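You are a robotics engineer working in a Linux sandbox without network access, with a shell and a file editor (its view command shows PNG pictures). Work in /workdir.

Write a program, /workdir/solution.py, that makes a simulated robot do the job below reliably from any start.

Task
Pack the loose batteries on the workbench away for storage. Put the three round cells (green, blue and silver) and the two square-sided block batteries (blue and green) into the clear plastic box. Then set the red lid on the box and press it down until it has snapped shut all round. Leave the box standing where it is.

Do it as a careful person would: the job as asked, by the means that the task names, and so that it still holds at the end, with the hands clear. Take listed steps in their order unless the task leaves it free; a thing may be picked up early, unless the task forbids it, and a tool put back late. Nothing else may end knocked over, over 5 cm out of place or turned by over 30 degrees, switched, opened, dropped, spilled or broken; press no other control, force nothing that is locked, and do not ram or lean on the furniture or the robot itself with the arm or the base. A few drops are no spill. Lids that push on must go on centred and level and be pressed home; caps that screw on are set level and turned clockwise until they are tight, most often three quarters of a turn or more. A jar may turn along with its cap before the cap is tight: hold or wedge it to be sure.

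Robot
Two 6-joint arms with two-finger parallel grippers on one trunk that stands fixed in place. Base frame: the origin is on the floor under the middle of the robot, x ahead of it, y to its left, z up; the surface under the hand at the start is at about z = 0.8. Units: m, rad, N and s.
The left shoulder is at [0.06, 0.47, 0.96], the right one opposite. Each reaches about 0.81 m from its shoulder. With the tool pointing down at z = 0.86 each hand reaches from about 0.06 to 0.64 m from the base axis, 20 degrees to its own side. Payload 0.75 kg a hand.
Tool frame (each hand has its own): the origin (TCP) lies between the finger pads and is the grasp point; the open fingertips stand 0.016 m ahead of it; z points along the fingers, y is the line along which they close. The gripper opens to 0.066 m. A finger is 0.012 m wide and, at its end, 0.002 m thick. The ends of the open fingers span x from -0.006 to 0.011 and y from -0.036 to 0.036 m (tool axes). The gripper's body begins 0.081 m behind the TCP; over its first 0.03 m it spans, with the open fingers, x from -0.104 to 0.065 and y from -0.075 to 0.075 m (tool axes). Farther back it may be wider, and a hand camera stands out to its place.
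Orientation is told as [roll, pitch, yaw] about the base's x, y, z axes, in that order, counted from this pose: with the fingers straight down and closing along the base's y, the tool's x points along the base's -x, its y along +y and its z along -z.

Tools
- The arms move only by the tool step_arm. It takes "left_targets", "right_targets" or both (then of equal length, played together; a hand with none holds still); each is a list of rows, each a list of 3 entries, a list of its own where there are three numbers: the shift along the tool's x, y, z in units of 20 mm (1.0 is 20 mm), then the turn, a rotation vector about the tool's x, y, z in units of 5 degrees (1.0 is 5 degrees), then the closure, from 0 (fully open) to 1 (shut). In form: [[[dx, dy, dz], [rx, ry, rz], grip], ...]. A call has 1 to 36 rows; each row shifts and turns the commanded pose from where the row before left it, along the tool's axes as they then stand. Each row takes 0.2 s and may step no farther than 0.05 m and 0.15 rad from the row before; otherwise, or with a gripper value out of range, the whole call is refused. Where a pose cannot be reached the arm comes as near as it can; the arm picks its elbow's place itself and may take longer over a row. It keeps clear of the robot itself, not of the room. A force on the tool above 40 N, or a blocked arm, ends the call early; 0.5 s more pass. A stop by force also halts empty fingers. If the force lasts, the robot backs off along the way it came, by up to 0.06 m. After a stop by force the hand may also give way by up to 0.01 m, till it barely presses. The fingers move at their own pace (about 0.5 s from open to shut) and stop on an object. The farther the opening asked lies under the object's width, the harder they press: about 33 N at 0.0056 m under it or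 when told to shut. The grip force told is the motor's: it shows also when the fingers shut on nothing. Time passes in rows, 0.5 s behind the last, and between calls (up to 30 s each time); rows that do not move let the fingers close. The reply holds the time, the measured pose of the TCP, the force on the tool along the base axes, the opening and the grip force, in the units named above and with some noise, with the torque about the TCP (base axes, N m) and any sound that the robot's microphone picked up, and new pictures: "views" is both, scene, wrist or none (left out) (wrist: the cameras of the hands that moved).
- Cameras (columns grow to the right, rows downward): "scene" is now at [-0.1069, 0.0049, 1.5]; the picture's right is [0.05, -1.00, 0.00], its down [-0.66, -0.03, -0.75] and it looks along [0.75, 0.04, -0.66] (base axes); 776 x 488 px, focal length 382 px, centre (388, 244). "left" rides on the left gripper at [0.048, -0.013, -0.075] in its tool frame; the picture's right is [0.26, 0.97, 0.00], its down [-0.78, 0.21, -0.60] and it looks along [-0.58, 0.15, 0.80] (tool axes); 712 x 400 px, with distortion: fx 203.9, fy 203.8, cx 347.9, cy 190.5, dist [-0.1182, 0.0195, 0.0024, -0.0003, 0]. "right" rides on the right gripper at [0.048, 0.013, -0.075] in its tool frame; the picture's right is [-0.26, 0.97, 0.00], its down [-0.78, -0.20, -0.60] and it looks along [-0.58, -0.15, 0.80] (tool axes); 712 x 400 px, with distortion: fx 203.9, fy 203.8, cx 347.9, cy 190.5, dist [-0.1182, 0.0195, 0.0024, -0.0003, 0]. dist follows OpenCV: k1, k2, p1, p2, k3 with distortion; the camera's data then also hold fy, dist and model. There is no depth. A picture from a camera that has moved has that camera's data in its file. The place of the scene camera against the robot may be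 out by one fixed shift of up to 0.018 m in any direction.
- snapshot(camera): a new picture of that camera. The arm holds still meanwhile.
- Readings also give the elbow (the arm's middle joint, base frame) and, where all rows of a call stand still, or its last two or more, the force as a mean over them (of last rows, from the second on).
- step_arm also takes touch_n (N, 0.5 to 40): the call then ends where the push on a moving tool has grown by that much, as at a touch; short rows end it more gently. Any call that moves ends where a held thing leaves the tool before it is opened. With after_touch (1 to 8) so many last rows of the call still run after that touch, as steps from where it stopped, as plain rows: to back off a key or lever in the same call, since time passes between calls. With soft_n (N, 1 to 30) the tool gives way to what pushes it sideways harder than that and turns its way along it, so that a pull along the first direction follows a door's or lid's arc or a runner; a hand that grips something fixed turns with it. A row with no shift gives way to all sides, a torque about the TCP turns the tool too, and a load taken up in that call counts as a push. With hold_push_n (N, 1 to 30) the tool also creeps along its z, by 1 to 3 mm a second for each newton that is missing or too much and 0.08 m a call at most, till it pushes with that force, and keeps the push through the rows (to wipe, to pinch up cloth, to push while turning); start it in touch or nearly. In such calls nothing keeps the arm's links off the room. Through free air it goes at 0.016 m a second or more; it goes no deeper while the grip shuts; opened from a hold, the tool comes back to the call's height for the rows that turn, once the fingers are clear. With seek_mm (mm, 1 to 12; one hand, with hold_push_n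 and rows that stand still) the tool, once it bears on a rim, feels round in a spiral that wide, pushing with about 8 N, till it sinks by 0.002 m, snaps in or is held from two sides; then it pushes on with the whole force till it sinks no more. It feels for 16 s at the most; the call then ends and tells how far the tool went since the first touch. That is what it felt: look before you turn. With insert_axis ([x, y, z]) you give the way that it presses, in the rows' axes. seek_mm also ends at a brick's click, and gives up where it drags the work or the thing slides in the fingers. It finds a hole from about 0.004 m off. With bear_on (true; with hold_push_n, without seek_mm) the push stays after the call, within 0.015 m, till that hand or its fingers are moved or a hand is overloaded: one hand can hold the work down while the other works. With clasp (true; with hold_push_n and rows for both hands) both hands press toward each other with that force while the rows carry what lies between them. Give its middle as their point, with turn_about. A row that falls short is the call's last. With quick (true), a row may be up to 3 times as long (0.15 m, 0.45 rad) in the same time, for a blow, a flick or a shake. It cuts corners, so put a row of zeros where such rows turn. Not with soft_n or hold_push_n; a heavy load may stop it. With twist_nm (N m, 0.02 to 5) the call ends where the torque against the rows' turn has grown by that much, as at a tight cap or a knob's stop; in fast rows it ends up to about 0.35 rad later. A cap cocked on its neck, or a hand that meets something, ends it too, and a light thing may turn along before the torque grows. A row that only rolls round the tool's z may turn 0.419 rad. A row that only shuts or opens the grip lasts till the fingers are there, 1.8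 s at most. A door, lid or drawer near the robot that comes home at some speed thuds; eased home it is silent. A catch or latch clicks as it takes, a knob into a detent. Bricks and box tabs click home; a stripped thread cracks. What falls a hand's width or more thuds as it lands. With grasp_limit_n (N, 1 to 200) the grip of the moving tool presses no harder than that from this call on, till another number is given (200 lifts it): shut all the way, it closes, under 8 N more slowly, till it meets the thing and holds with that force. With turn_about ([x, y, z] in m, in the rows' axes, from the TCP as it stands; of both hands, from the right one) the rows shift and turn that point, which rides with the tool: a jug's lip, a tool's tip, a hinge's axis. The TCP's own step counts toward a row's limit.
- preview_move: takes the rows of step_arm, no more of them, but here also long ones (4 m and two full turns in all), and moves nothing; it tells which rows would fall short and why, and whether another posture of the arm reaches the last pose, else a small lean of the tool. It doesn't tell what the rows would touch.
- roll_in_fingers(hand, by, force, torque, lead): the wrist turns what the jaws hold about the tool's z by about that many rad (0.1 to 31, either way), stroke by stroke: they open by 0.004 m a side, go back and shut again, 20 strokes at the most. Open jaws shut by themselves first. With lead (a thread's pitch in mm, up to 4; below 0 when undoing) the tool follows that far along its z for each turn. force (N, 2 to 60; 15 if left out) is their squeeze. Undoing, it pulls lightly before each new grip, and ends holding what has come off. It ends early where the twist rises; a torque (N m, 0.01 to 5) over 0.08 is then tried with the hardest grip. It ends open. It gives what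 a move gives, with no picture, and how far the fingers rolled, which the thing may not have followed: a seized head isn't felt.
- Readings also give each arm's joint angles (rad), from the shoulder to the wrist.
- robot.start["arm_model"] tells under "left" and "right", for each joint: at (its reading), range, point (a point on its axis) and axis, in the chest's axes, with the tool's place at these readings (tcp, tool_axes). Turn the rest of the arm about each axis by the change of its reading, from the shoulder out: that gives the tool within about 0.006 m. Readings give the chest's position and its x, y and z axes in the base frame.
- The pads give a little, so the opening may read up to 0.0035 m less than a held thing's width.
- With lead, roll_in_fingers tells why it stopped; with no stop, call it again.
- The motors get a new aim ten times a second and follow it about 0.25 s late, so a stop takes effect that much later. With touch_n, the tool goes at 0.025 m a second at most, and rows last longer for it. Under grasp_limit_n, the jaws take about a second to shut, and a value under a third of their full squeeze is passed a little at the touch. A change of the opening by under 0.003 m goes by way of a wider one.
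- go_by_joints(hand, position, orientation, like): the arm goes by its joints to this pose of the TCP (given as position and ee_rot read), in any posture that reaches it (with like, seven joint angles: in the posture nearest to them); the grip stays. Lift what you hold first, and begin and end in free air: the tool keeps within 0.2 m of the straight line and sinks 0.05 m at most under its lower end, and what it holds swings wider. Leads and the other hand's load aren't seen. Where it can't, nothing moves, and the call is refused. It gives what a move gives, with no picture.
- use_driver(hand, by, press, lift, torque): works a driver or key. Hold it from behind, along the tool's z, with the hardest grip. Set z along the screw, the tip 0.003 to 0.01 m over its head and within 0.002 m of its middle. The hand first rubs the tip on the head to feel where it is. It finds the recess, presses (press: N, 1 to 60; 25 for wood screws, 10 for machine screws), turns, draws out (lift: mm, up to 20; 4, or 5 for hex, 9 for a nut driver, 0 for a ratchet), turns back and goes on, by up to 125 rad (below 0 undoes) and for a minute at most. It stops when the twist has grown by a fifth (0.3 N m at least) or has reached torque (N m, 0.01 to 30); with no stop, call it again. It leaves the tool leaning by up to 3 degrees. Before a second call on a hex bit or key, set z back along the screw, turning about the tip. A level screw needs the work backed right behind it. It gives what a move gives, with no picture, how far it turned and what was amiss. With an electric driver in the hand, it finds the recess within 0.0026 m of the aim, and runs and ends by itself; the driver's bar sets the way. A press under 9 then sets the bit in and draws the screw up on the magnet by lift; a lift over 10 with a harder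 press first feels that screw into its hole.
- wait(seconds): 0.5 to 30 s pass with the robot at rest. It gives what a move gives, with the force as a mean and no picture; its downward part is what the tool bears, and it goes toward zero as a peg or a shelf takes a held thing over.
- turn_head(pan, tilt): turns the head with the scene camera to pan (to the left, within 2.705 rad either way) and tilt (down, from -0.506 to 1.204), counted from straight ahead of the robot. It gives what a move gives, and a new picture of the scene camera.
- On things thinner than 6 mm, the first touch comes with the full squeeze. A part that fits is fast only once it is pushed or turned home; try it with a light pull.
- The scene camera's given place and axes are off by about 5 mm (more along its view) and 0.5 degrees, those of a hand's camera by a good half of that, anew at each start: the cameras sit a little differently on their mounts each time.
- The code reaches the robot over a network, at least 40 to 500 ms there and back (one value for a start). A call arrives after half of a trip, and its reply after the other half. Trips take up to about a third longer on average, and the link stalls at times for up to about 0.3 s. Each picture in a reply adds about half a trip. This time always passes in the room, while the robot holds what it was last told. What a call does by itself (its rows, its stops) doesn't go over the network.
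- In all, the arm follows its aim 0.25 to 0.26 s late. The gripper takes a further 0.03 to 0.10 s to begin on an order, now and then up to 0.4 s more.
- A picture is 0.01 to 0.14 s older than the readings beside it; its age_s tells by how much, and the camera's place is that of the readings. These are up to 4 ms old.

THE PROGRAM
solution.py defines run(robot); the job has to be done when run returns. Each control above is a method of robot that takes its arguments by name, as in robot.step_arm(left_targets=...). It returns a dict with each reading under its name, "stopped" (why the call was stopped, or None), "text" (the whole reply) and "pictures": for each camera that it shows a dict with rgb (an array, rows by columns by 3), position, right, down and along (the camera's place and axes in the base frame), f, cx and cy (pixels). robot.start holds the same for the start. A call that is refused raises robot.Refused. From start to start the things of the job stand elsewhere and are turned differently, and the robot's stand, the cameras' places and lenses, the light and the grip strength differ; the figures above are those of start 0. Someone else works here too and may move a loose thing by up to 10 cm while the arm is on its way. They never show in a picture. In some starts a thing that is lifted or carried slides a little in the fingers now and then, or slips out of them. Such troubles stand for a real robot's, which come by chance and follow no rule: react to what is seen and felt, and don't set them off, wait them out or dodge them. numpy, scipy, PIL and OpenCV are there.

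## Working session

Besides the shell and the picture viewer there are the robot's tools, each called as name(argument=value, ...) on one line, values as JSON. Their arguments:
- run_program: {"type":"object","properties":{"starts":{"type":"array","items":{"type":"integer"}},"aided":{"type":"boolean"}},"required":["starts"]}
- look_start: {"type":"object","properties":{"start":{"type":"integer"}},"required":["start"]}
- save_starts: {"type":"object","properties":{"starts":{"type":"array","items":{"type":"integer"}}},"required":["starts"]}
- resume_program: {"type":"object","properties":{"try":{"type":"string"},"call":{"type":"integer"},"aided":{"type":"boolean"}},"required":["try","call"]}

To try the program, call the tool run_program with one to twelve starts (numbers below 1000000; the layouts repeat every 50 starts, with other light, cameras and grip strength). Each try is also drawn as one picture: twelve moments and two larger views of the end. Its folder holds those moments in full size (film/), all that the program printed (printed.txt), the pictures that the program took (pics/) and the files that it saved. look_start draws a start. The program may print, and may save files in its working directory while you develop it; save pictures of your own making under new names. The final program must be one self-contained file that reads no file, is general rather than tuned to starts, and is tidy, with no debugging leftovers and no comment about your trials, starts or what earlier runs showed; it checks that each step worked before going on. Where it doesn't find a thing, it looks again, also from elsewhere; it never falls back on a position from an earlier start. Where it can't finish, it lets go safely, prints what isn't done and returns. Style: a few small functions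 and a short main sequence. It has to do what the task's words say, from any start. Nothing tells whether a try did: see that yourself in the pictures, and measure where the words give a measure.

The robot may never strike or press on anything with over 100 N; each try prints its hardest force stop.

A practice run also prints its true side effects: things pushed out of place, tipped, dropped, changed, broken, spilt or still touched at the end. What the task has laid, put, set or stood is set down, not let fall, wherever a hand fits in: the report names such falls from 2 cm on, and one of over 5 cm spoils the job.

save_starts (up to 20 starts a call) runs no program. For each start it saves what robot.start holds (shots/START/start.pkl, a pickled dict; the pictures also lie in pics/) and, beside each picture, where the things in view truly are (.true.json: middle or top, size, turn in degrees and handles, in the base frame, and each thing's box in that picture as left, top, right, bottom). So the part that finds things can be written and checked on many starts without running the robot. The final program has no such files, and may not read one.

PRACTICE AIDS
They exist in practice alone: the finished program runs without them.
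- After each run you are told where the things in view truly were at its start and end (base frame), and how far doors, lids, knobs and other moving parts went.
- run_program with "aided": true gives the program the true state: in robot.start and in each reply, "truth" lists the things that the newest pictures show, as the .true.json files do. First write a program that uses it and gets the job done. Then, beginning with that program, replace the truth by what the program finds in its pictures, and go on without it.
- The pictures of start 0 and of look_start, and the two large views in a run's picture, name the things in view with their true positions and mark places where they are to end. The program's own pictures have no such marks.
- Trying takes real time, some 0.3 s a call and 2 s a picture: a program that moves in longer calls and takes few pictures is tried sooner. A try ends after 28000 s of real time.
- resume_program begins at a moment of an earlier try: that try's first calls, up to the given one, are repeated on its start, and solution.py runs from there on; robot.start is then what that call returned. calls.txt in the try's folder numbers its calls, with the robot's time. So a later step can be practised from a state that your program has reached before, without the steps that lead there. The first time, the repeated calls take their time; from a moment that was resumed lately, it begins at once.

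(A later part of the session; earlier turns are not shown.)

```bash
cd /workdir && ls && wc -l src/*.py && cat src/1_*.py src/2_*.py
```

```text
__pycache__
build.sh
bx.py
bx2.py
bx3.py
cam.py
carve.py
crop.py
dev.py
drv_full.py
drv_lid.py
ed.py
edge.py
f1.py
f2.py
full.py
g1.py
g2.py
g3.py
grips.py
gt.pkl
h1.py
kin.py
m1.py
m2.py
mont.py
mot.py
mounts.pkl
off.py
ov.py
pics
pl.py
plot.py
rec.py
runs
sh.py
shapes.py
shots
sl.py
sol.py
solution.py
src
start0
t1.py
t2.py
t3.py
t4.py
t5.py
t6.py
t7.py
t8.py
t9.py
tab.py
u1.py
u2.py
v
x_place.py
x_press.py
x_press2.py
x_press3.py
x_tol.py
  121 src/1_base.py
  210 src/2_arm.py
  140 src/3_things.py
  249 src/4_sight.py
   63 src/5_rig.py
  101 src/6_find.py
  145 src/7_pack.py
  155 src/8_lid.py
   33 src/9_run.py
 1217 total
"""Pack five loose batteries into the clear box and snap its red lid on.

Things are found by fitting their known outlines to the edges in pictures. The same fit first
calibrates the arms, whose readings are several degrees off. Poses are 4x4 matrices in the base
frame; most helpers also take stacks of them.
"""
import itertools

import cv2
import numpy as np
from numpy.linalg import inv, norm
from scipy.ndimage import gaussian_filter1d
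from scipy.spatial.transform import Rotation

MM, DEG = 0.001, np.pi / 180
X, Y, Z = np.eye(3)
TABLE = 0.8
WORK_AREA = np.array([0.4, 0, TABLE])


class Trouble(Exception):
    """A step did not work."""


# ---------------------------------------------------------------- geometry

def pose(at=(0, 0, 0), turn=(0, 0, 0)):
    """Pose from a position and a rotation vector."""
    at, turn = np.broadcast_arrays(np.asarray(at, float), np.asarray(turn, float))
    T = np.zeros(at.shape[:-1] + (4, 4))
    T[..., :3, :3] = Rotation.from_rotvec(turn.reshape(-1, 3).copy()).as_matrix().reshape(at.shape + (3,))
    T[..., :3, 3] = at
    T[..., 3, 3] = 1
    return T


def spin(axis, angle):
    return pose(turn=np.multiply.outer(angle, axis))


def raised(T, height):
    return pose(Z * height) @ T


def carried(T, points):
    return points @ np.swapaxes(T[..., :3, :3], -1, -2) + T[..., None, :3, 3]


def nudged(T, change):
    """T shifted by change[:3] and turned about its own origin by change[3:], in base axes."""
    return pose(T[:3, 3] + change[..., :3], change[..., 3:]) @ pose(-T[:3, 3]) @ T


def gap(A, B):
    """The change that nudges A into B."""
    turn = Rotation.from_matrix(B[..., :3, :3] @ A[:3, :3].T).as_rotvec()
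    return np.concatenate([B[..., :3, 3] - A[:3, 3], turn], -1)


def unit(v):
    return v / (norm(v, axis=-1, keepdims=True) + 1e-15)


def grid(*axes):
    return np.array(list(itertools.product(*axes)), float)


def ring(a, b, r, z, n=7):
    """Corners of a rounded rectangle with half sizes a, b, anticlockwise."""
    quarter = np.repeat(np.arange(4), n)
    angle = (quarter + np.tile(np.linspace(0, 1, n), 4)) * np.pi / 2
    side = np.array([[1, 1], [-1, 1], [-1, -1], [1, -1]])[quarter]
    return np.c_[side * [a - r, b - r] + r * np.c_[np.cos(angle), np.sin(angle)], np.full(4 * n, z)]


def along(corners, step, gauge=None):
    """Points and directions along a polyline, evenly spaced on it or on its image `gauge`."""
    lengths = norm(np.diff(corners if gauge is None else gauge, axis=0), axis=1)
    ends = np.cumsum(lengths)
    count = max(1, round(ends[-1] / step))
    marks = (np.arange(count) + 0.5) * ends[-1] / count
    k = np.searchsorted(ends, marks)
    sides = np.diff(corners, axis=0)[k]
    return corners[k + 1] - sides * ((ends[k] - marks) / lengths[k])[:, None], unit(sides)


def closed(corners):
    return np.vstack([corners, corners[:1]])


# ---------------------------------------------------------------- the robot's build

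ELBOW, FOREARM, WRIST_TO_TCP = np.array([0.05955, 0, 0.3]), 0.3, 0.1997
LIMITS = np.array([[-3, -1.75, 0.1, -3, -1.79, -3], [3, 1.17, 3.05, 3, 2.15, 3]])
OPEN, TIP, HOVER = 0.066, np.array([3.5, 0, 15]) * MM, 0.075
DOWN = spin(Y, np.pi)


def forward(q):
    """Pose of the tool from the shoulder."""
    waist, shoulder, elbow, forearm, wrist, roll = np.moveaxis(q, -1, 0)
    return (spin(Z, waist) @ spin(Y, shoulder) @ pose(ELBOW) @ spin(Y, elbow) @ pose(Z * FOREARM)
            @ spin(Z, forearm) @ spin(Y, wrist) @ spin(Z, roll) @ pose(Z * WRIST_TO_TCP))


def backward(T, bend):
    """Joint angles for a pose from the shoulder, with the wrist bent to the side `bend` (1 or -1)."""
    wrist = T[..., :3, 3] - WRIST_TO_TCP * T[..., :3, 2]
    upper, span = norm(ELBOW), np.clip(norm(wrist, axis=-1), 0.01, norm(ELBOW) + FOREARM - 1e-6)
    waist = np.arctan2(wrist[..., 1], wrist[..., 0])
    slope = np.arctan2(norm(wrist[..., :2], axis=-1), wrist[..., 2])
    excess = (upper ** 2 - FOREARM ** 2) / span
    shoulder = slope - np.arccos((span + excess) / (2 * upper)) - np.arctan2(ELBOW[0], ELBOW[2])
    pitch = slope + np.arccos((span - excess) / (2 * FOREARM))
    M = spin(Y, -pitch) @ spin(Z, -waist) @ T
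    return np.stack([waist, shoulder, pitch - shoulder,
                     np.arctan2(bend * M[..., 1, 2], bend * M[..., 0, 2]),
                     bend * np.arccos(np.clip(M[..., 2, 2], -1, 1)),
                     np.arctan2(bend * M[..., 2, 1], -bend * M[..., 2, 0])], -1)


def aim(heading, lean, roll=0):
    """Tool turned so that its fingers lean from straight down toward a heading."""
    return spin(Z, heading) @ spin(Y, -lean) @ DOWN @ spin(Z, roll)


def finger_points(width, side):
    """Points on one finger, in the tool frame."""
    u, v, z = grid((0, 0.5, 1), (0, 1), np.linspace(-73, 15, 17)).T
    back, front = np.interp(z, (-50, 15), (-26, -1.5)), np.interp(z, (-46, -40, 15), (27, 20, 8.5))
    inner, outer = np.interp(z, (-50, 15), (4, 0)), np.interp(z, (-42, 15), (25, 1.5))
    return np.c_[back + u * (front - back), side * (width / 2 / MM + inner + v * (outer - inner)), z] * MM


HAND_BODY = MM * np.vstack([grid((-20, 0, 20), np.linspace(-75, 75, 11), (-73, -88, -102)),
                            grid(np.linspace(-113, -35, 6), (-21, 0, 21), (-97, -118, -138)),
                            grid((40, 60), (-24, -8, 8, 24), (-72, -90)),
                            grid((-30, 0, 30), (-30, 0, 30), np.linspace(-120, -240, 7))])


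def hand_points(width):
    return np.vstack([finger_points(width, -1), finger_points(width, 1), HAND_BODY])


def reachable(q):
    """Whether postures lie within the joints' ranges and away from a stretched elbow or straight wrist."""
    return ((q > LIMITS[0]) & (q < LIMITS[1])).all(-1) & (q[..., 2] > 0.8) & (abs(q[..., 4]) > 0.2)


class Arm:
    """One arm. `error` holds its calibration: a shift of its base and six joint offsets."""

    spread = np.r_[np.array([6, 4, 3]) * MM, np.array([1.2, 0.5, 0.5, 3, 3, 3]) * DEG]

    def __init__(self, rig, name):
        self.rig, self.name, self.side = rig, name, 1 if name == "left" else -1
        self.shoulder = np.array([0.06, 0.47 * self.side, 0.96])
        self.mount = (pose([0.04811, -0.01278, -0.07411], [-0.5439, -0.4180, 1.2636]) if name == "left" else
                      pose([0.04823, 0.01272, -0.07476], [-0.4486, -0.5818, 1.7588]))
        self.error = np.zeros(9)
        self.learnt = np.zeros((2, 6))
        self.opening = OPEN
        self.held = self.hold = self.source = None

    def read(self, reply, reset):
        """Take the readings; the pose is told more finely than the joint angles, so it refines them."""
        turn = Rotation.from_euler("xyz", reply[self.name + "_ee_rot"]).as_rotvec()
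        told = pose(reply[self.name + "_position"] - self.shoulder, turn) @ DOWN
        q = np.delete(reply[self.name + "_joint angles"], 2)
        q[[0, 3, 5]] *= -self.side
        weight = np.array([1, 1, 1, 0.2, 0.2, 0.2])
        J = gap(forward(q), forward(q + 1e-5 * np.eye(6))) * weight / 1e-5
        self.q = q + np.linalg.solve(J @ J.T + 1e-3 * np.eye(6), J @ (weight * gap(forward(q), told)))
        self.width = reply[self.name + "_width"]
        if reset:
            self.command, self.command_q = told, self.q
        if self.held:
            self.held.pose = self.tool() @ self.hold

    def tool(self, q=None, error=None):
        """The true pose of the tool."""
        q, error = self.q if q is None else q, self.error if error is None else error
        return pose(self.shoulder + error[..., :3]) @ forward(q + error[..., 3:])

    def joints(self, T, bend=1):
        return backward(pose(-self.shoulder - self.error[:3]) @ T, bend) - self.error[3:]

    def slack(self, q):
        """Lowest and highest lead of the joints over their command that friction and weight allow."""
        reach = 0.3 * (np.sin(q[1] + 0.2) + np.sin(q[1] + q[2]))
        return 1e-3 * np.array([[-3, -5, -5, -2.5, -3.5, -2.5], [3, 10 + 52 * reach, 7, 2.5, 3.5, 2.5]]) + self.learnt

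    def rows_to(self, q):
        """Rows for step_arm that take the command to a posture."""
        for count in itertools.count(1):
            poses = [self.command, *forward(np.linspace(self.command_q, q, count + 1)[1:])]
            steps = np.array([gap(np.eye(4), inv(A) @ B) for A, B in zip(poses, poses[1:])])
            if norm(steps[:, :3], axis=1).max() < 0.04 and norm(steps[:, 3:], axis=1).max() < 0.14:
                self.command, self.command_q = poses[-1], q
                grip = float(1 - self.opening / OPEN)
                return [[(s[:3] / 0.02).tolist(), (s[3:] / (5 * DEG)).tolist(), grip] for s in steps]

    def play(self, commands, **options):
        rows = []
        for count, q in enumerate(commands, 1):
            rows += self.rows_to(q)
            if len(rows) > 28 or count == len(commands):
                self.rig.take(self.rig.robot.step_arm(**{self.name + "_targets": rows}, **options))
                rows = []

    def follow(self, path, free=True, pause=1, **options):
        """Move through postures, leading each joint by its slack. In free air the slack is learnt."""
        commands = []
        for before, q in zip([self.q, *path], path):
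            way = np.clip((q - before) * len(path) / [0.002, 0.0015, 0.003, 0.005, 0.005, 0.008], -1, 1)
            low, high = self.slack(q)
            rest = q - (low + high) / 2
            commands.append(rest + way * abs(way) * (high - low) / 2)
        self.play(commands + commands[-1:] * pause + [rest], **options)
        if free:
            if abs(self.q - q).max() > 0.15:
                raise Trouble(f"the {self.name} arm did not arrive")
            lesson = np.array([way > 0.95, way < -0.95]) * 0.4 * np.clip(self.q - q, -0.01, 0.01)
            self.learnt = np.clip(self.learnt + lesson, -0.012, 0.012)

    def grip(self, opening, force=200, pause=3):
        self.opening = min(opening, OPEN)
        self.follow([self.q], free=False, pause=pause, grasp_limit_n=force)

    def seize(self, thing, width):
        """Shut the fingers on a thing, gently at first."""
        self.grip(0, force=8, pause=7)
        self.grip(0)
        if not width - 0.006 < self.width < width + 0.004:
            raise Trouble(f"the fingers missed the {thing.name}")
        self.held, self.hold, self.source = thing, inv(self.tool()) @ thing.pose, self.tool()

    def let_go(self, play):
        """Open the fingers a little and take them away upward; level ones are drawn out first."""
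        self.held = None
        self.grip(self.width + play, pause=5)
        if self.tool()[2, 2] > -0.5:
            self.move(self.tool() @ pose(-0.028 * Z), step=0.004, free=False)
        self.move(raised(self.tool(), HOVER), free=False)

    def put_down(self, T, play):
        self.settle(raised(T, 0.065), 2.5 * MM)
        self.move(raised(T, 0.015))
        self.settle(T, 2 * MM, free=False)
        self.let_go(play)

    def put_back(self):
        self.move(raised(self.tool(), 0.03), free=False)
        self.travel(self.joints(raised(self.source, HOVER), np.sign(self.q[4])))
        self.held.astray = True
        self.put_down(self.source, 0.015)

    def line(self, A, B, bend=1, step=0.01):
        """Postures along the straight way between two poses."""
        change = gap(A, B)
        count = 1 + int(max(norm(change[:3]), 0.2 * norm(change[3:])) / step)
        return self.joints(nudged(A, np.outer(np.arange(1, count + 1) / count, change)), bend)

    def move(self, T, step=0.01, free=True):
        path = self.line(self.tool(), T, np.sign(self.q[4]), step)
        if abs(np.diff([self.q, *path], axis=0)).max() > 1:
            raise Trouble(f"the {self.name} arm cannot go straight there")
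        self.follow(path, free)

    def settle(self, T, tolerance=1.5 * MM, step=0.01, free=True):
        """Move to a pose and correct a few times until it is met."""
        for _ in range(5 if free else 2):
            self.move(T, step, free)
            if norm(gap(self.tool(), T) * [1, 1, 1, 0.06, 0.06, 0.06]) < tolerance:
                return

    def clearance(self, tools, width=None, without=None):
        points = hand_points(width or max(self.width, self.opening))
        if self.held:
            points = np.vstack([points, carried(self.hold, self.held.corners)])
        return self.rig.clearance(carried(tools, points), self, without or self.held)

    def blinds(self, eye):
        """Convex bodies of this arm that may block a camera's sight."""
        fingers = [finger_points(self.width, side) for side in (1, -1)]
        bodies = [f[(f[:, 2] > low) & (f[:, 2] < high)] for f in fingers for low, high in ((-0.041, 0.02), (-0.063, -0.039))]
        if eye is not self:
            elbow = pose(self.shoulder) @ spin(Z, self.q[0]) @ spin(Y, self.q[1]) @ pose(ELBOW) @ spin(Y, self.q[2])
            bodies += [*fingers, HAND_BODY, carried(inv(self.tool()) @ elbow, grid((-0.04, 0.04), (-0.04, 0.04), (-0.04, 0.34)))]
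        return [carried(self.tool(), body) for body in bodies]

    def route(self, goal):
        """A free path to a posture, raised as far as need be, or None."""
        count = 2 + int(max(abs(goal - self.q) * [5, 5, 4, 2, 2, 1]) / 0.25)
        share = np.r_[0, 0, np.linspace(0, 1, count), 1, 1, 1]
        arch = np.r_[1 / 3, 2 / 3, np.ones(count), 2 / 3, 1 / 3, 0]
        for lift in (0, 0.015, 0.03, 0.06, 0.1, 0.15, 0.2):
            path = self.q + np.outer(share, goal - self.q)
            path[:, :3] = self.joints(pose(np.outer(arch * lift, Z)) @ self.tool(path))[:, :3]
            if self.clearance(self.tool(path[2:-3])).min() > 0.015:
                return path if lift else path[3:-3]
        return None

    def travel(self, goal):
        """Go to a posture through free air."""
        if goal[4] * self.q[4] < 0:
            self.flip_wrist()
        path = self.route(goal)
        if path is None:
            raise Trouble(f"the {self.name} arm has no free way")
        self.follow(path)

    def flip_wrist(self):
        """Bend the wrist to its other side, high above the rest place; rows cannot do that."""
        q = np.array([0, -0.5, 2.1, 0, 0.5 * np.sign(self.q[4]), 0])
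        self.travel(q)
        q[4] *= -1
        T = forward(q)
        turn = Rotation.from_matrix((T @ DOWN)[:3, :3]).as_euler("xyz")
        reply = self.rig.robot.go_by_joints(hand=self.name, position=(T[:3, 3] + self.shoulder).tolist(),
                                            orientation=turn.tolist(), like=np.insert(q, 2, 0).tolist())
        self.command, self.command_q = T, q
        self.rig.take(reply)

    def park(self):
        """Go to the rest place beside the work, out of the head camera's sight of it."""
        goal = np.array([0.2 * self.side, -0.5, 2.1, 0, 1.2 * np.sign(self.q[4]), 0])
        if abs(self.q - goal).max() > 0.1:
            self.travel(goal)
```

```bash
cd /workdir && cat src/3_*.py src/4_*.py src/5_*.py
```

```text
# ---------------------------------------------------------------- things

def outside(a, b):
    """Signed distance to the overlap of two bodies that cross at right angles."""
    return np.hypot(np.maximum(a, 0), np.maximum(b, 0)) + np.minimum(np.maximum(a, b), 0)


def turned(height, stance, step, full=180):
    """A stance at a height over the bench, turned about the vertical in steps of degrees."""
    return pose(Z * (TABLE + height)) @ spin(Z, np.arange(0, full, step) * DEG) @ stance


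def silhouette(corners, eye, step=0.008):
    """Points and directions on the outline of a convex body, clockwise as seen from the eye."""
    rays = unit(corners - eye)
    ahead = unit(rays.mean(0))
    right = unit(np.cross(ahead, [0.3, 0.5, 0.1]))
    flat = np.c_[rays @ right, rays @ np.cross(ahead, right)] / (rays @ ahead)[:, None]
    order = cv2.convexHull(np.float32(flat * 1000), returnPoints=False)[:, 0]
    return along(closed(corners[order]), step, closed(rays[order]))


class Thing:
    """A rounded prism about its middle: half sizes a, b, corner radius r and half height h."""

    grain, relief, trim = 3 * MM, 0, ()

    def __init__(self, colour):
        self.colour, self.name = colour, f"{colour} {type(self).__name__.lower()}"
        self.colours = (colour, *self.trim)
        self.a, self.b, self.r, self.h = np.array(self.size) * MM
        self.corners = np.vstack(self.rings())
        self.pose, self.astray = None, False

    def ring(self, z, inset=0):
        return ring(self.a - inset, self.b - inset, self.r - inset, z)

    def rings(self):
        return self.ring(-self.h), self.ring(self.h)

    def outline(self, eye):
        """Points and directions on its edges; the darker side lies to their right."""
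        return silhouette(self.corners, eye)

    def part(self, colour, eye):
        """The outline of the part that has one of its colours."""
        return self.outline(eye)

    def beside(self, local):
        return outside(abs(local[..., 0]) - self.a + self.r, abs(local[..., 1]) - self.b + self.r) - self.r

    def distance(self, points):
        local = carried(inv(self.pose), points)
        return outside(self.beside(local), abs(local[..., 2]) - self.h)


class Cell(Thing):
    size, trim = (6.8, 6.8, 6.79, 24.7), ("black",)

    def part(self, colour, eye):
        end = self.ring(self.h if colour == "black" else -self.h)
        return silhouette(np.vstack([end, self.ring(self.h - 0.01)]), eye, 4 * MM)

    def stances(self):
        return [turned(self.r, spin(Y, np.pi / 2), 7.5, 360)]


class Block(Thing):
    size = 12.75, 8.3, 2.2, 21.85

    def stances(self):
        return [turned(self.h, np.eye(4), 12), turned(self.b, spin(X, np.pi / 2), 12), turned(self.a, spin(Y, np.pi / 2), 12)]


class Dish(Thing):
    size = 75, 75, 74.99, 21


class Lid(Thing):
    size = 84.4, 48.4, 29.1, 7.9

    def rings(self):
        return self.ring(-self.h), self.ring(self.h - 2.4 * MM), self.ring(self.h - 0.7 * MM, 0.5 * MM), self.ring(self.h, 2.2 * MM)

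    def stances(self):
        """On the dish, on the box, or on the bench, where it stands on the tabs at its ends."""
        return [turned(height + self.h, np.eye(4), 4) for height in (0.042, 0.053, 0.008)]


class Box(Thing):
    size, grain, relief = (81.5, 45.5, 27, 29.8), 1.4 * MM, 0.027

    def rings(self):
        return self.ring(self.h), self.ring(self.h - 5 * MM), ring(0.07, 0.034, 0.0205, 3 * MM - self.h)

    def stances(self):
        return [turned(self.h, np.eye(4), 2)]

    def distance(self, points):
        """Distance from its wall, which tapers and rounds off into the floor."""
        local = carried(inv(self.pose), points)
        inset = np.interp(local[..., 2] + self.h, (0.003, 0.01, 0.055), (0.018, 0.012, 0.005))
        return outside(abs(self.beside(local) + inset / 2) - inset / 2, local[..., 2] - self.h)

    def holds(self, thing):
        if thing.astray:
            return False
        middle = (inv(self.pose) @ thing.pose)[:3, 3]
        return self.beside(middle) < -0.01 and middle[2] < 0.015

    def outline(self, eye):
        """The three edges of the rim and the edge of the floor; each lies a little differently on the far side."""
        edges = []
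        for inset, r, far, near, sense in ((0, 27, 59.6, 54.4, -1), (1.8, 25, 57.2, 57.4, 1),
                                           (5, 22.3, 54.9, 57.1, -1), (11.5, 20.5, 7, 11.7, 1)):
            points, ways = along(closed(ring(self.a - inset * MM, self.b - inset * MM, r * MM, -self.h)), 5 * MM)
            points[:, 2] += np.where(np.cross(points - eye, ways)[:, 2] > 0, far, near) * MM
            edges.append((points, sense * ways))
        return np.concatenate(edges, axis=1)


class Fingers:
    """The edges of the open fingers, which tell how a hand's camera sits on its mount."""

    colour = "black"

    def __init__(self, width):
        self.width, self.pose = width, np.eye(4)

    def outline(self, eye):
        bulge, radius = np.array([18.57, -50.31]), 8.7
        toward = eye[[0, 2]] / MM - bulge
        angles = np.r_[np.linspace(25, -25, 6) * DEG, np.arctan2(toward[1], toward[0]) + np.arccos(radius / norm(toward))]
        *arc, (x, z) = bulge + radius * np.c_[np.cos(angles), np.sin(angles)]
        lines = ([(8.7, 1.7, 13.6), (17.2, 19.8, -28.5)], [(-24.7, 6.3, -48), (-2.2, 0, 13.1)],
                 [(0.5, -0.2, 15.1), (6.4, -0.2, 15.1)], [(x, 13, z), (x, 22, z)], [(u, 25.2, v) for u, v in arc])
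        return np.concatenate([along((np.array(line[::side]) * MM + Y * self.width / 2) * [1, side, 1], 3 * MM)
                               for side in (1, -1) for line in lines], axis=1)


# ---------------------------------------------------------------- sight

PIXEL = 1.5 * MM
CHANNELS = {"red": 0, "green": 1, "blue": 2}
ON_BENCH = np.array([0.02, 0.02, 1e-5, 1e-5, 1e-5, 0.3])


def ramp(value, zero, one):
    return np.clip((value - zero) / (one - zero), 0, 1)


def blur(image, sigma):
    return cv2.GaussianBlur(image, (0, 0), sigma)


def sample(image, uv):
    return cv2.remap(image, np.float32(uv), None, cv2.INTER_LINEAR)


def hues(rgb):
    """How far each pixel has each of the named colours, from 0 to 1."""
    high, low = rgb.max(-1), rgb.min(-1)
    lead = (rgb - np.maximum(np.roll(rgb, 1, -1), np.roll(rgb, 2, -1))) / (high[..., None] + 0.1)
    grey = ramp((high - low) / (high + 0.3), 0.2, 0.1)
    return {"red": ramp(lead[..., 0], 0.21, 0.39), "green": ramp(lead[..., 1], 0.04, 0.16),
            "blue": ramp(lead[..., 2], 0.05, 0.17), "black": ramp(high, 0.7, 0.45) * grey,
            "pale": ramp(low, 0.4, 0.55) * grey}


def textures(rgb, seen):
    """The hues of a top view, with "silver" for pale print and "clear" for the faint shade of plastic."""
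    maps = {name: hue * seen for name, hue in hues(rgb).items()}
    pale = cv2.erode(maps["pale"], np.ones((3, 3)))
    light = np.log(rgb.mean(-1) + 0.01)
    relief = (light - blur(light * pale, 1.5) / (blur(pale, 1.5) + 1e-4)) * pale
    maps["silver"] = ramp(blur(abs(relief), 1), 0.005, 0.038) * maps["pale"]
    maps["clear"] = -0.5 * np.tanh(relief / 0.01)
    return maps


class Head:
    """The head camera. `error` holds how far it sits from where it is told to be."""

    spread = np.r_[np.full(3, 0.01), np.full(3, 0.6 * DEG)]
    name = "scene"

    def __init__(self, picture):
        axes = np.c_[picture["right"], picture["down"], picture["along"]]
        self.told = pose(picture["position"], Rotation.from_matrix(axes).as_rotvec())
        self.error = np.zeros(6)


class View:
    """A picture of the head or of a hand, scaled so that the bench is white."""

    def __init__(self, eye, picture, blinds):
        self.eye, self.q = eye, getattr(eye, "q", None)
        self.focal, self.centre = [picture["f"], picture.get("fy", picture["f"])], [picture["cx"], picture["cy"]]
        self.lens = picture.get("dist", np.zeros(5))
        self.rgb = np.float32(picture["rgb"])
        self.free = np.pad(np.ones(np.subtract(self.rgb.shape[:2], 8), np.float32), 4)
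        if self.q is not None:
            self.free[-45:] = 0
        for body in blinds:
            self.hide(body)
        bench, seen = self.top_view(WORK_AREA, 0.25)
        seen = (seen > 0.5) & (bench.min(-1) > 0.7 * bench.max(-1))
        bench = bench[seen] if seen.mean() > 0.05 else self.rgb.reshape(-1, 3)
        self.rgb /= np.median(bench[bench.min(1) >= 0.75 * np.percentile(bench.min(1), 90)], axis=0)

    def camera(self, error=None):
        if self.q is None:
            return nudged(self.eye.told, self.eye.error if error is None else error)
        return self.eye.tool(self.q, error) @ self.eye.mount

    def pixels(self, points, frame=None):
        """Where points show; `frame` is the pose of their frame from the camera, if that is not the base."""
        x, y, z = np.moveaxis(carried(inv(self.camera()) if frame is None else frame, points), -1, 0)
        z = np.maximum(z, np.hypot(x, y) / 2.6 + 1e-9)
        x, y, (k1, k2, p1, p2, k3) = x / z, y / z, self.lens
        r = x * x + y * y
        gain = 1 + r * (k1 + r * (k2 + r * k3)) + 2 * (p1 * y + p2 * x)
        return np.stack([x * gain + p2 * r, y * gain + p1 * r], -1) * self.focal + self.centre

    def hide(self, corners):
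        """Disregard what a convex body covers."""
        if carried(inv(self.camera()), corners)[:, 2].mean() < 0:
            return
        polygon = [np.int32(self.pixels(silhouette(corners, self.camera()[:3, 3], 0.02)[0]).round())]
        cv2.fillPoly(self.free, polygon, 0)
        cv2.polylines(self.free, polygon, True, 0, 7)

    def top_view(self, middle, reach):
        """The picture laid on a level plane round a point (rows along y, columns along x), and its visible part."""
        steps = np.arange(-round(reach / PIXEL), round(reach / PIXEL) + 1) * PIXEL
        uv = self.pixels(middle + np.stack(np.meshgrid(steps, steps, 0), -1)[:, :, 0])
        return sample(self.rgb, uv), sample(self.free, uv)

    def trace(self, thing, frame):
        """Points on a thing's outline, their pixels, and the directions toward the lighter side."""
        points, ways = thing.outline(inv(frame)[:3, 3])
        uv = self.pixels(points, frame)
        normals = unit(self.pixels(points + 1e-5 * ways, frame) - uv)[:, ::-1] * [1, -1]
        seen = isinstance(thing, Fingers) | (sample(self.free, uv[None])[0] > 0.9)
        return points[seen], uv[seen], normals[seen]

    def edges(self, thing, frame, reach):
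        """The traced outline, how far off (in pixels) each point's edge is, and whether that looks like the thing's."""
        points, uv, normals = self.trace(thing, frame)
        if not len(points):
            return points, normals, np.zeros(0), np.zeros(0, bool)
        steps = np.arange(-reach - 3, reach + 3.1, 0.5)
        strips = sample(self.rgb, uv[:, None] + normals[:, None] * steps[:, None])
        hue = hues(strips)
        coloured = thing.colour in CHANNELS
        light = strips.mean(-1)
        if coloured:
            on_pale = hue["pale"][:, -4:].min(1, keepdims=True) > 0.5
            light = np.where(on_pale & (reach <= 3), strips.min(-1), 1.5 * (light - strips[..., CHANNELS[thing.colour]]))
        slope = 2 * gaussian_filter1d(light, 1.4, order=1, mode="nearest")
        i, k = np.arange(len(uv)), 6 + np.argmax((slope * np.exp(-0.5 * (steps / reach) ** 2))[:, 6:-6], axis=1)
        before, peak, after = slope[i, k - 1], slope[i, k], slope[i, k + 1]
        good = (peak >= before) & (peak >= after)
        if thing.colour == "clear":
            good &= (peak > 0.008) & (peak < 0.14) & (hue["pale"][i, k - 6] > 0.5) & (hue["pale"][i, k + 6] > 0.5)
        elif coloured:
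            inner = sum(hue[colour][i, k - 4] for colour in thing.colours)
            good &= (peak > 0.035) & (inner > 0.5) & (hue[thing.colour][i, k + 5] < 0.5)
        else:
            good &= peak > 0.045
        return points, normals, steps[k] + 0.25 * (after - before) / np.maximum(2 * peak - before - after, 1e-3), good

    def support(self, thing):
        """How many points of a thing's outline lie on an edge, and how many are in sight."""
        _, _, offsets, good = self.edges(thing, inv(self.camera()) @ thing.pose, 2)
        return np.array([(good & (abs(offsets) < 1.2)).sum(), len(good)])


def stencil(thing, colour, T, eye, middle, half):
    """Filter for a top view that answers to the outline of one coloured part of a thing."""
    points, ways = thing.part(colour, (inv(T) @ pose(eye))[:3, 3])
    rays = carried(T, np.array([points, points + 1e-5 * ways])) - eye
    flat, ahead = (eye - middle + rays * (middle[2] - eye[2]) / rays[..., 2:])[..., :2]
    right = unit(ahead - flat)[:, ::-1] * [1, -1]
    spots = np.vstack([flat + thing.grain * right, flat - thing.grain * right])
    x, y = np.exp(-1.4 * ((spots.T[..., None] - np.arange(-half, half + 1) * PIXEL) / thing.grain) ** 2)
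    return np.float32(2 * (y.T * np.repeat([1, -1], len(flat))) @ x / (y.T @ x).sum())


def likeness(views, thing, colour, poses, span):
    """How well a part shows its colour in each pose, shifted by up to `span` pixels of the top view."""
    middle = poses[0, :3, 3] + thing.relief * Z
    half = int((norm(thing.corners, axis=1).max() + 0.025) / PIXEL)
    scores = sight = 0
    for view in views:
        rgb, seen = view.top_view(middle, (span + half) * PIXEL)
        texture, eye = textures(rgb, seen)[colour], view.camera()[:3, 3]
        scores += np.array([cv2.matchTemplate(texture, stencil(thing, colour, T, eye, middle, half), cv2.TM_CCORR)
                            for T in poses])
        sight += blur(seen, half / 6)[half:-half, half:-half]
    return scores.clip(0) / np.maximum(sight, 1)


def match(views, thing, stance, near, reach):
    """Score and pose of the best likeness of a thing, in one of its stances, within reach of a point."""
    for span in (round(reach / PIXEL), 6):
        poses = pose([*near[:2], 0]) @ stance
        scores = np.prod([likeness(views, thing, colour, poses, span) for colour in thing.colours], axis=0)
        scores *= ramp(norm(np.indices(scores.shape[1:]) - span, axis=0), 1.1 * span, 0.7 * span)
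        k, row, column = np.unravel_index(scores.argmax(), scores.shape)
        found = pose(np.array([column - span, row - span, 0]) * PIXEL) @ poses[k]
        near = found[:3, 3]
    return scores.max() ** (1 / len(thing.colours)), found


def best_step(terms, drift, spread, reach):
    """Robust least squares step that brings outlines onto their edges, held back by a prior."""
    J, offsets = (np.concatenate(part) for part in zip(*terms))
    step, scale = np.zeros(len(drift)), max(0.5, reach / 4)
    for width in (2 * scale, scale, scale):
        weights = 1 / (width ** 2 + (offsets - J @ step) ** 2)
        step = np.linalg.solve(J.T @ (J * weights[:, None]) + np.diag(spread ** -2), J.T @ (weights * offsets) - drift / spread ** 2)
    return step


def edge_terms(view, thing, frame, variants, reach):
    """How the outline moves across its edges with each small variant of the frame, and how far it has to."""
    points, normals, offsets, good = view.edges(thing, frame, reach)
    moves = view.pixels(points[good], variants) - view.pixels(points[good], frame)
    return (moves * normals[good]).sum(-1).T / 1e-6, offsets[good]


def fit(views, things, eyes=(), spread=ON_BENCH, reaches=(5, 3, 2, 2)):
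    """Adjust the poses of things, and the errors of the given eyes, to the edges in the views."""
    spreads = [spread] * len(things) + [eye.spread for eye in eyes]
    ends = np.cumsum([len(s) for s in spreads])
    slots = {unknown: slice(end - len(s), end) for unknown, s, end in zip([*things, *eyes], spreads, ends)}
    drift = np.concatenate([np.zeros(6 * len(things)), *(eye.error for eye in eyes)])
    for reach in reaches:
        terms = []
        for view in views:
            back = inv(view.camera())
            backs = inv(view.camera(view.eye.error + 1e-6 * np.eye(len(view.eye.error))))
            for thing in things:
                variants = np.vstack([back @ nudged(thing.pose, 1e-6 * np.eye(6)), backs @ thing.pose])
                moves, offsets = edge_terms(view, thing, back @ thing.pose, variants, reach)
                J = np.zeros((len(offsets), len(drift)))
                J[:, slots[thing]] = moves[:, :6]
                if view.eye in eyes:
                    J[:, slots[view.eye]] = moves[:, 6:]
                terms.append((J, offsets))
        step = best_step(terms, drift, np.concatenate(spreads), reach)
        drift += step
        for thing in things:
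            thing.pose = nudged(thing.pose, step[slots[thing]])
        for eye in eyes:
            eye.error = drift[slots[eye]].copy()


def fit_mount(arm, views):
    """Find how the hand's camera sits from where it sees the open fingers."""
    fingers, drift = Fingers(arm.width), np.zeros(6)
    for reach in (22, 15, 10, 6, 4, 3, 2, 2):
        variants = inv(nudged(arm.mount, 1e-6 * np.eye(6)))
        terms = [edge_terms(view, fingers, inv(arm.mount), variants, reach) for view in views]
        step = best_step(terms, drift, np.repeat([1.2 * MM, 0.15 * DEG], 3), reach)
        drift += step
        arm.mount = nudged(arm.mount, step)


def guess_errors(arm, views, things):
    """Search for a rough calibration that lays the coloured things on their colours."""
    random = np.random.default_rng(0)
    errors = random.normal(size=(1500, 9)) * (arm.spread + np.repeat([6 * MM, 0], [2, 7]))
    colours = [hues(view.rgb) for view in views]
    for width in (10, 8, 6, 5, 4, 3):
        scores = np.zeros(len(errors))
        for view, hue in zip(views, colours):
            backs = inv(view.camera(errors))
            for thing in things:
                points, _, normals = (part[::3] for part in view.trace(thing, inv(view.camera()) @ thing.pose))
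                if len(points):
                    uv, image = view.pixels(points, backs @ thing.pose), blur(hue[thing.colour], width)
                    scores += (sample(image, uv - width * normals) - sample(image, uv + width * normals)).sum(1) / len(points) ** 0.5
        best = errors[np.argsort(scores)[-60:]]
        arm.error = best.mean(0)
        errors = random.multivariate_normal(arm.error, 1.3 * np.cov(best.T), 600)


class Rig:
    """The robot, and what it knows of the things."""

    def __init__(self, robot):
        self.robot = robot
        self.arms = self.left, self.right = Arm(self, "left"), Arm(self, "right")
        self.box, self.lid, self.dish = Box("clear"), Lid("red"), Dish("steel")
        self.batteries = [Cell("silver"), Cell("blue"), Cell("green"), Block("blue"), Block("green")]
        self.gazes = itertools.cycle((0, 0.35, -0.35))
        self.snaps = 0
        self.take(robot.start, reset=True)

    def take(self, reply, reset=False):
        for arm in self.arms:
            arm.read(reply, reset or "commanded pose is now" in reply["text"])
        self.snaps += reply["text"].count("snap")
        for arm in self.arms:
            if arm.held and arm.width < 0.006:
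                lost, arm.held = arm.held, None
                lost.astray = True
                raise Trouble(f"the {lost.name} slipped out of the fingers")
        if reply.get("stopped"):
            raise Trouble(reply["stopped"])

    def look(self, eye):
        self.take(self.robot.wait(seconds=0.5))
        picture = self.robot.snapshot(camera=eye.name)["pictures"][eye.name]
        return View(eye, picture, self.left.blinds(eye) + self.right.blinds(eye))

    def known(self):
        return [thing for thing in (self.lid, self.dish, self.box, *self.batteries) if thing.pose is not None]

    def other(self, arm):
        return self.right if arm is self.left else self.left

    def clearance(self, points, arm, without=None):
        """How far each cloud of points keeps from the bench, the robot's foot, the other hand and the things."""
        other = carried(inv(self.other(arm).tool()), points)
        gaps = [points[..., 2] - TABLE + 0.006,
                outside(points[..., 0] - 0.19, points[..., 2] - 0.84),
                outside(norm(other[..., :2], axis=-1) - np.clip(0.04 - other[..., 2], 0, 0.12), other[..., 2] - 0.02)]
        gaps += [thing.distance(points) for thing in self.known() if thing is not without]
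        return np.min(gaps, axis=(0, -1))


def viewpoints(arm, target, distance, count, dip):
    """Postures, as unlike as can be, from which the hand's camera looks down at a point."""
    toward = target - arm.shoulder
    turn, lean, roll = grid(range(-90, 91, 30), (10, 25, 40, 55), range(-120, 121, 30)).T * DEG
    tools = aim(np.arctan2(toward[1], toward[0]) + turn, lean, roll + turn)
    sight = tools[:, :3, :3] @ unit(Z - 0.3 * X)
    tools[:, :3, 3] = target - distance * sight - (tools @ arm.mount)[:, :3, 3]
    postures = arm.joints(tools)
    off = abs(np.arcsin(-sight[:, 2]) - dip)
    good = (reachable(postures) & (off < 25 * DEG) & (arm.clearance(tools) > 0.05)
            & (abs(postures[:, 3]) < 1.3) & (postures[:, 4] > 0.5))
    postures = postures[good]
    chosen = list(postures[np.argsort(norm(postures[:, 3:] - [0, 1.3, 0], axis=1) + 3 * off[good])[:1]])
    while 0 < len(chosen) < count:
        chosen.append(max(postures, key=lambda q: norm((q - chosen) * [3, 2, 2, 1, 1.5, 0.6], axis=1).min()))
    return chosen
```

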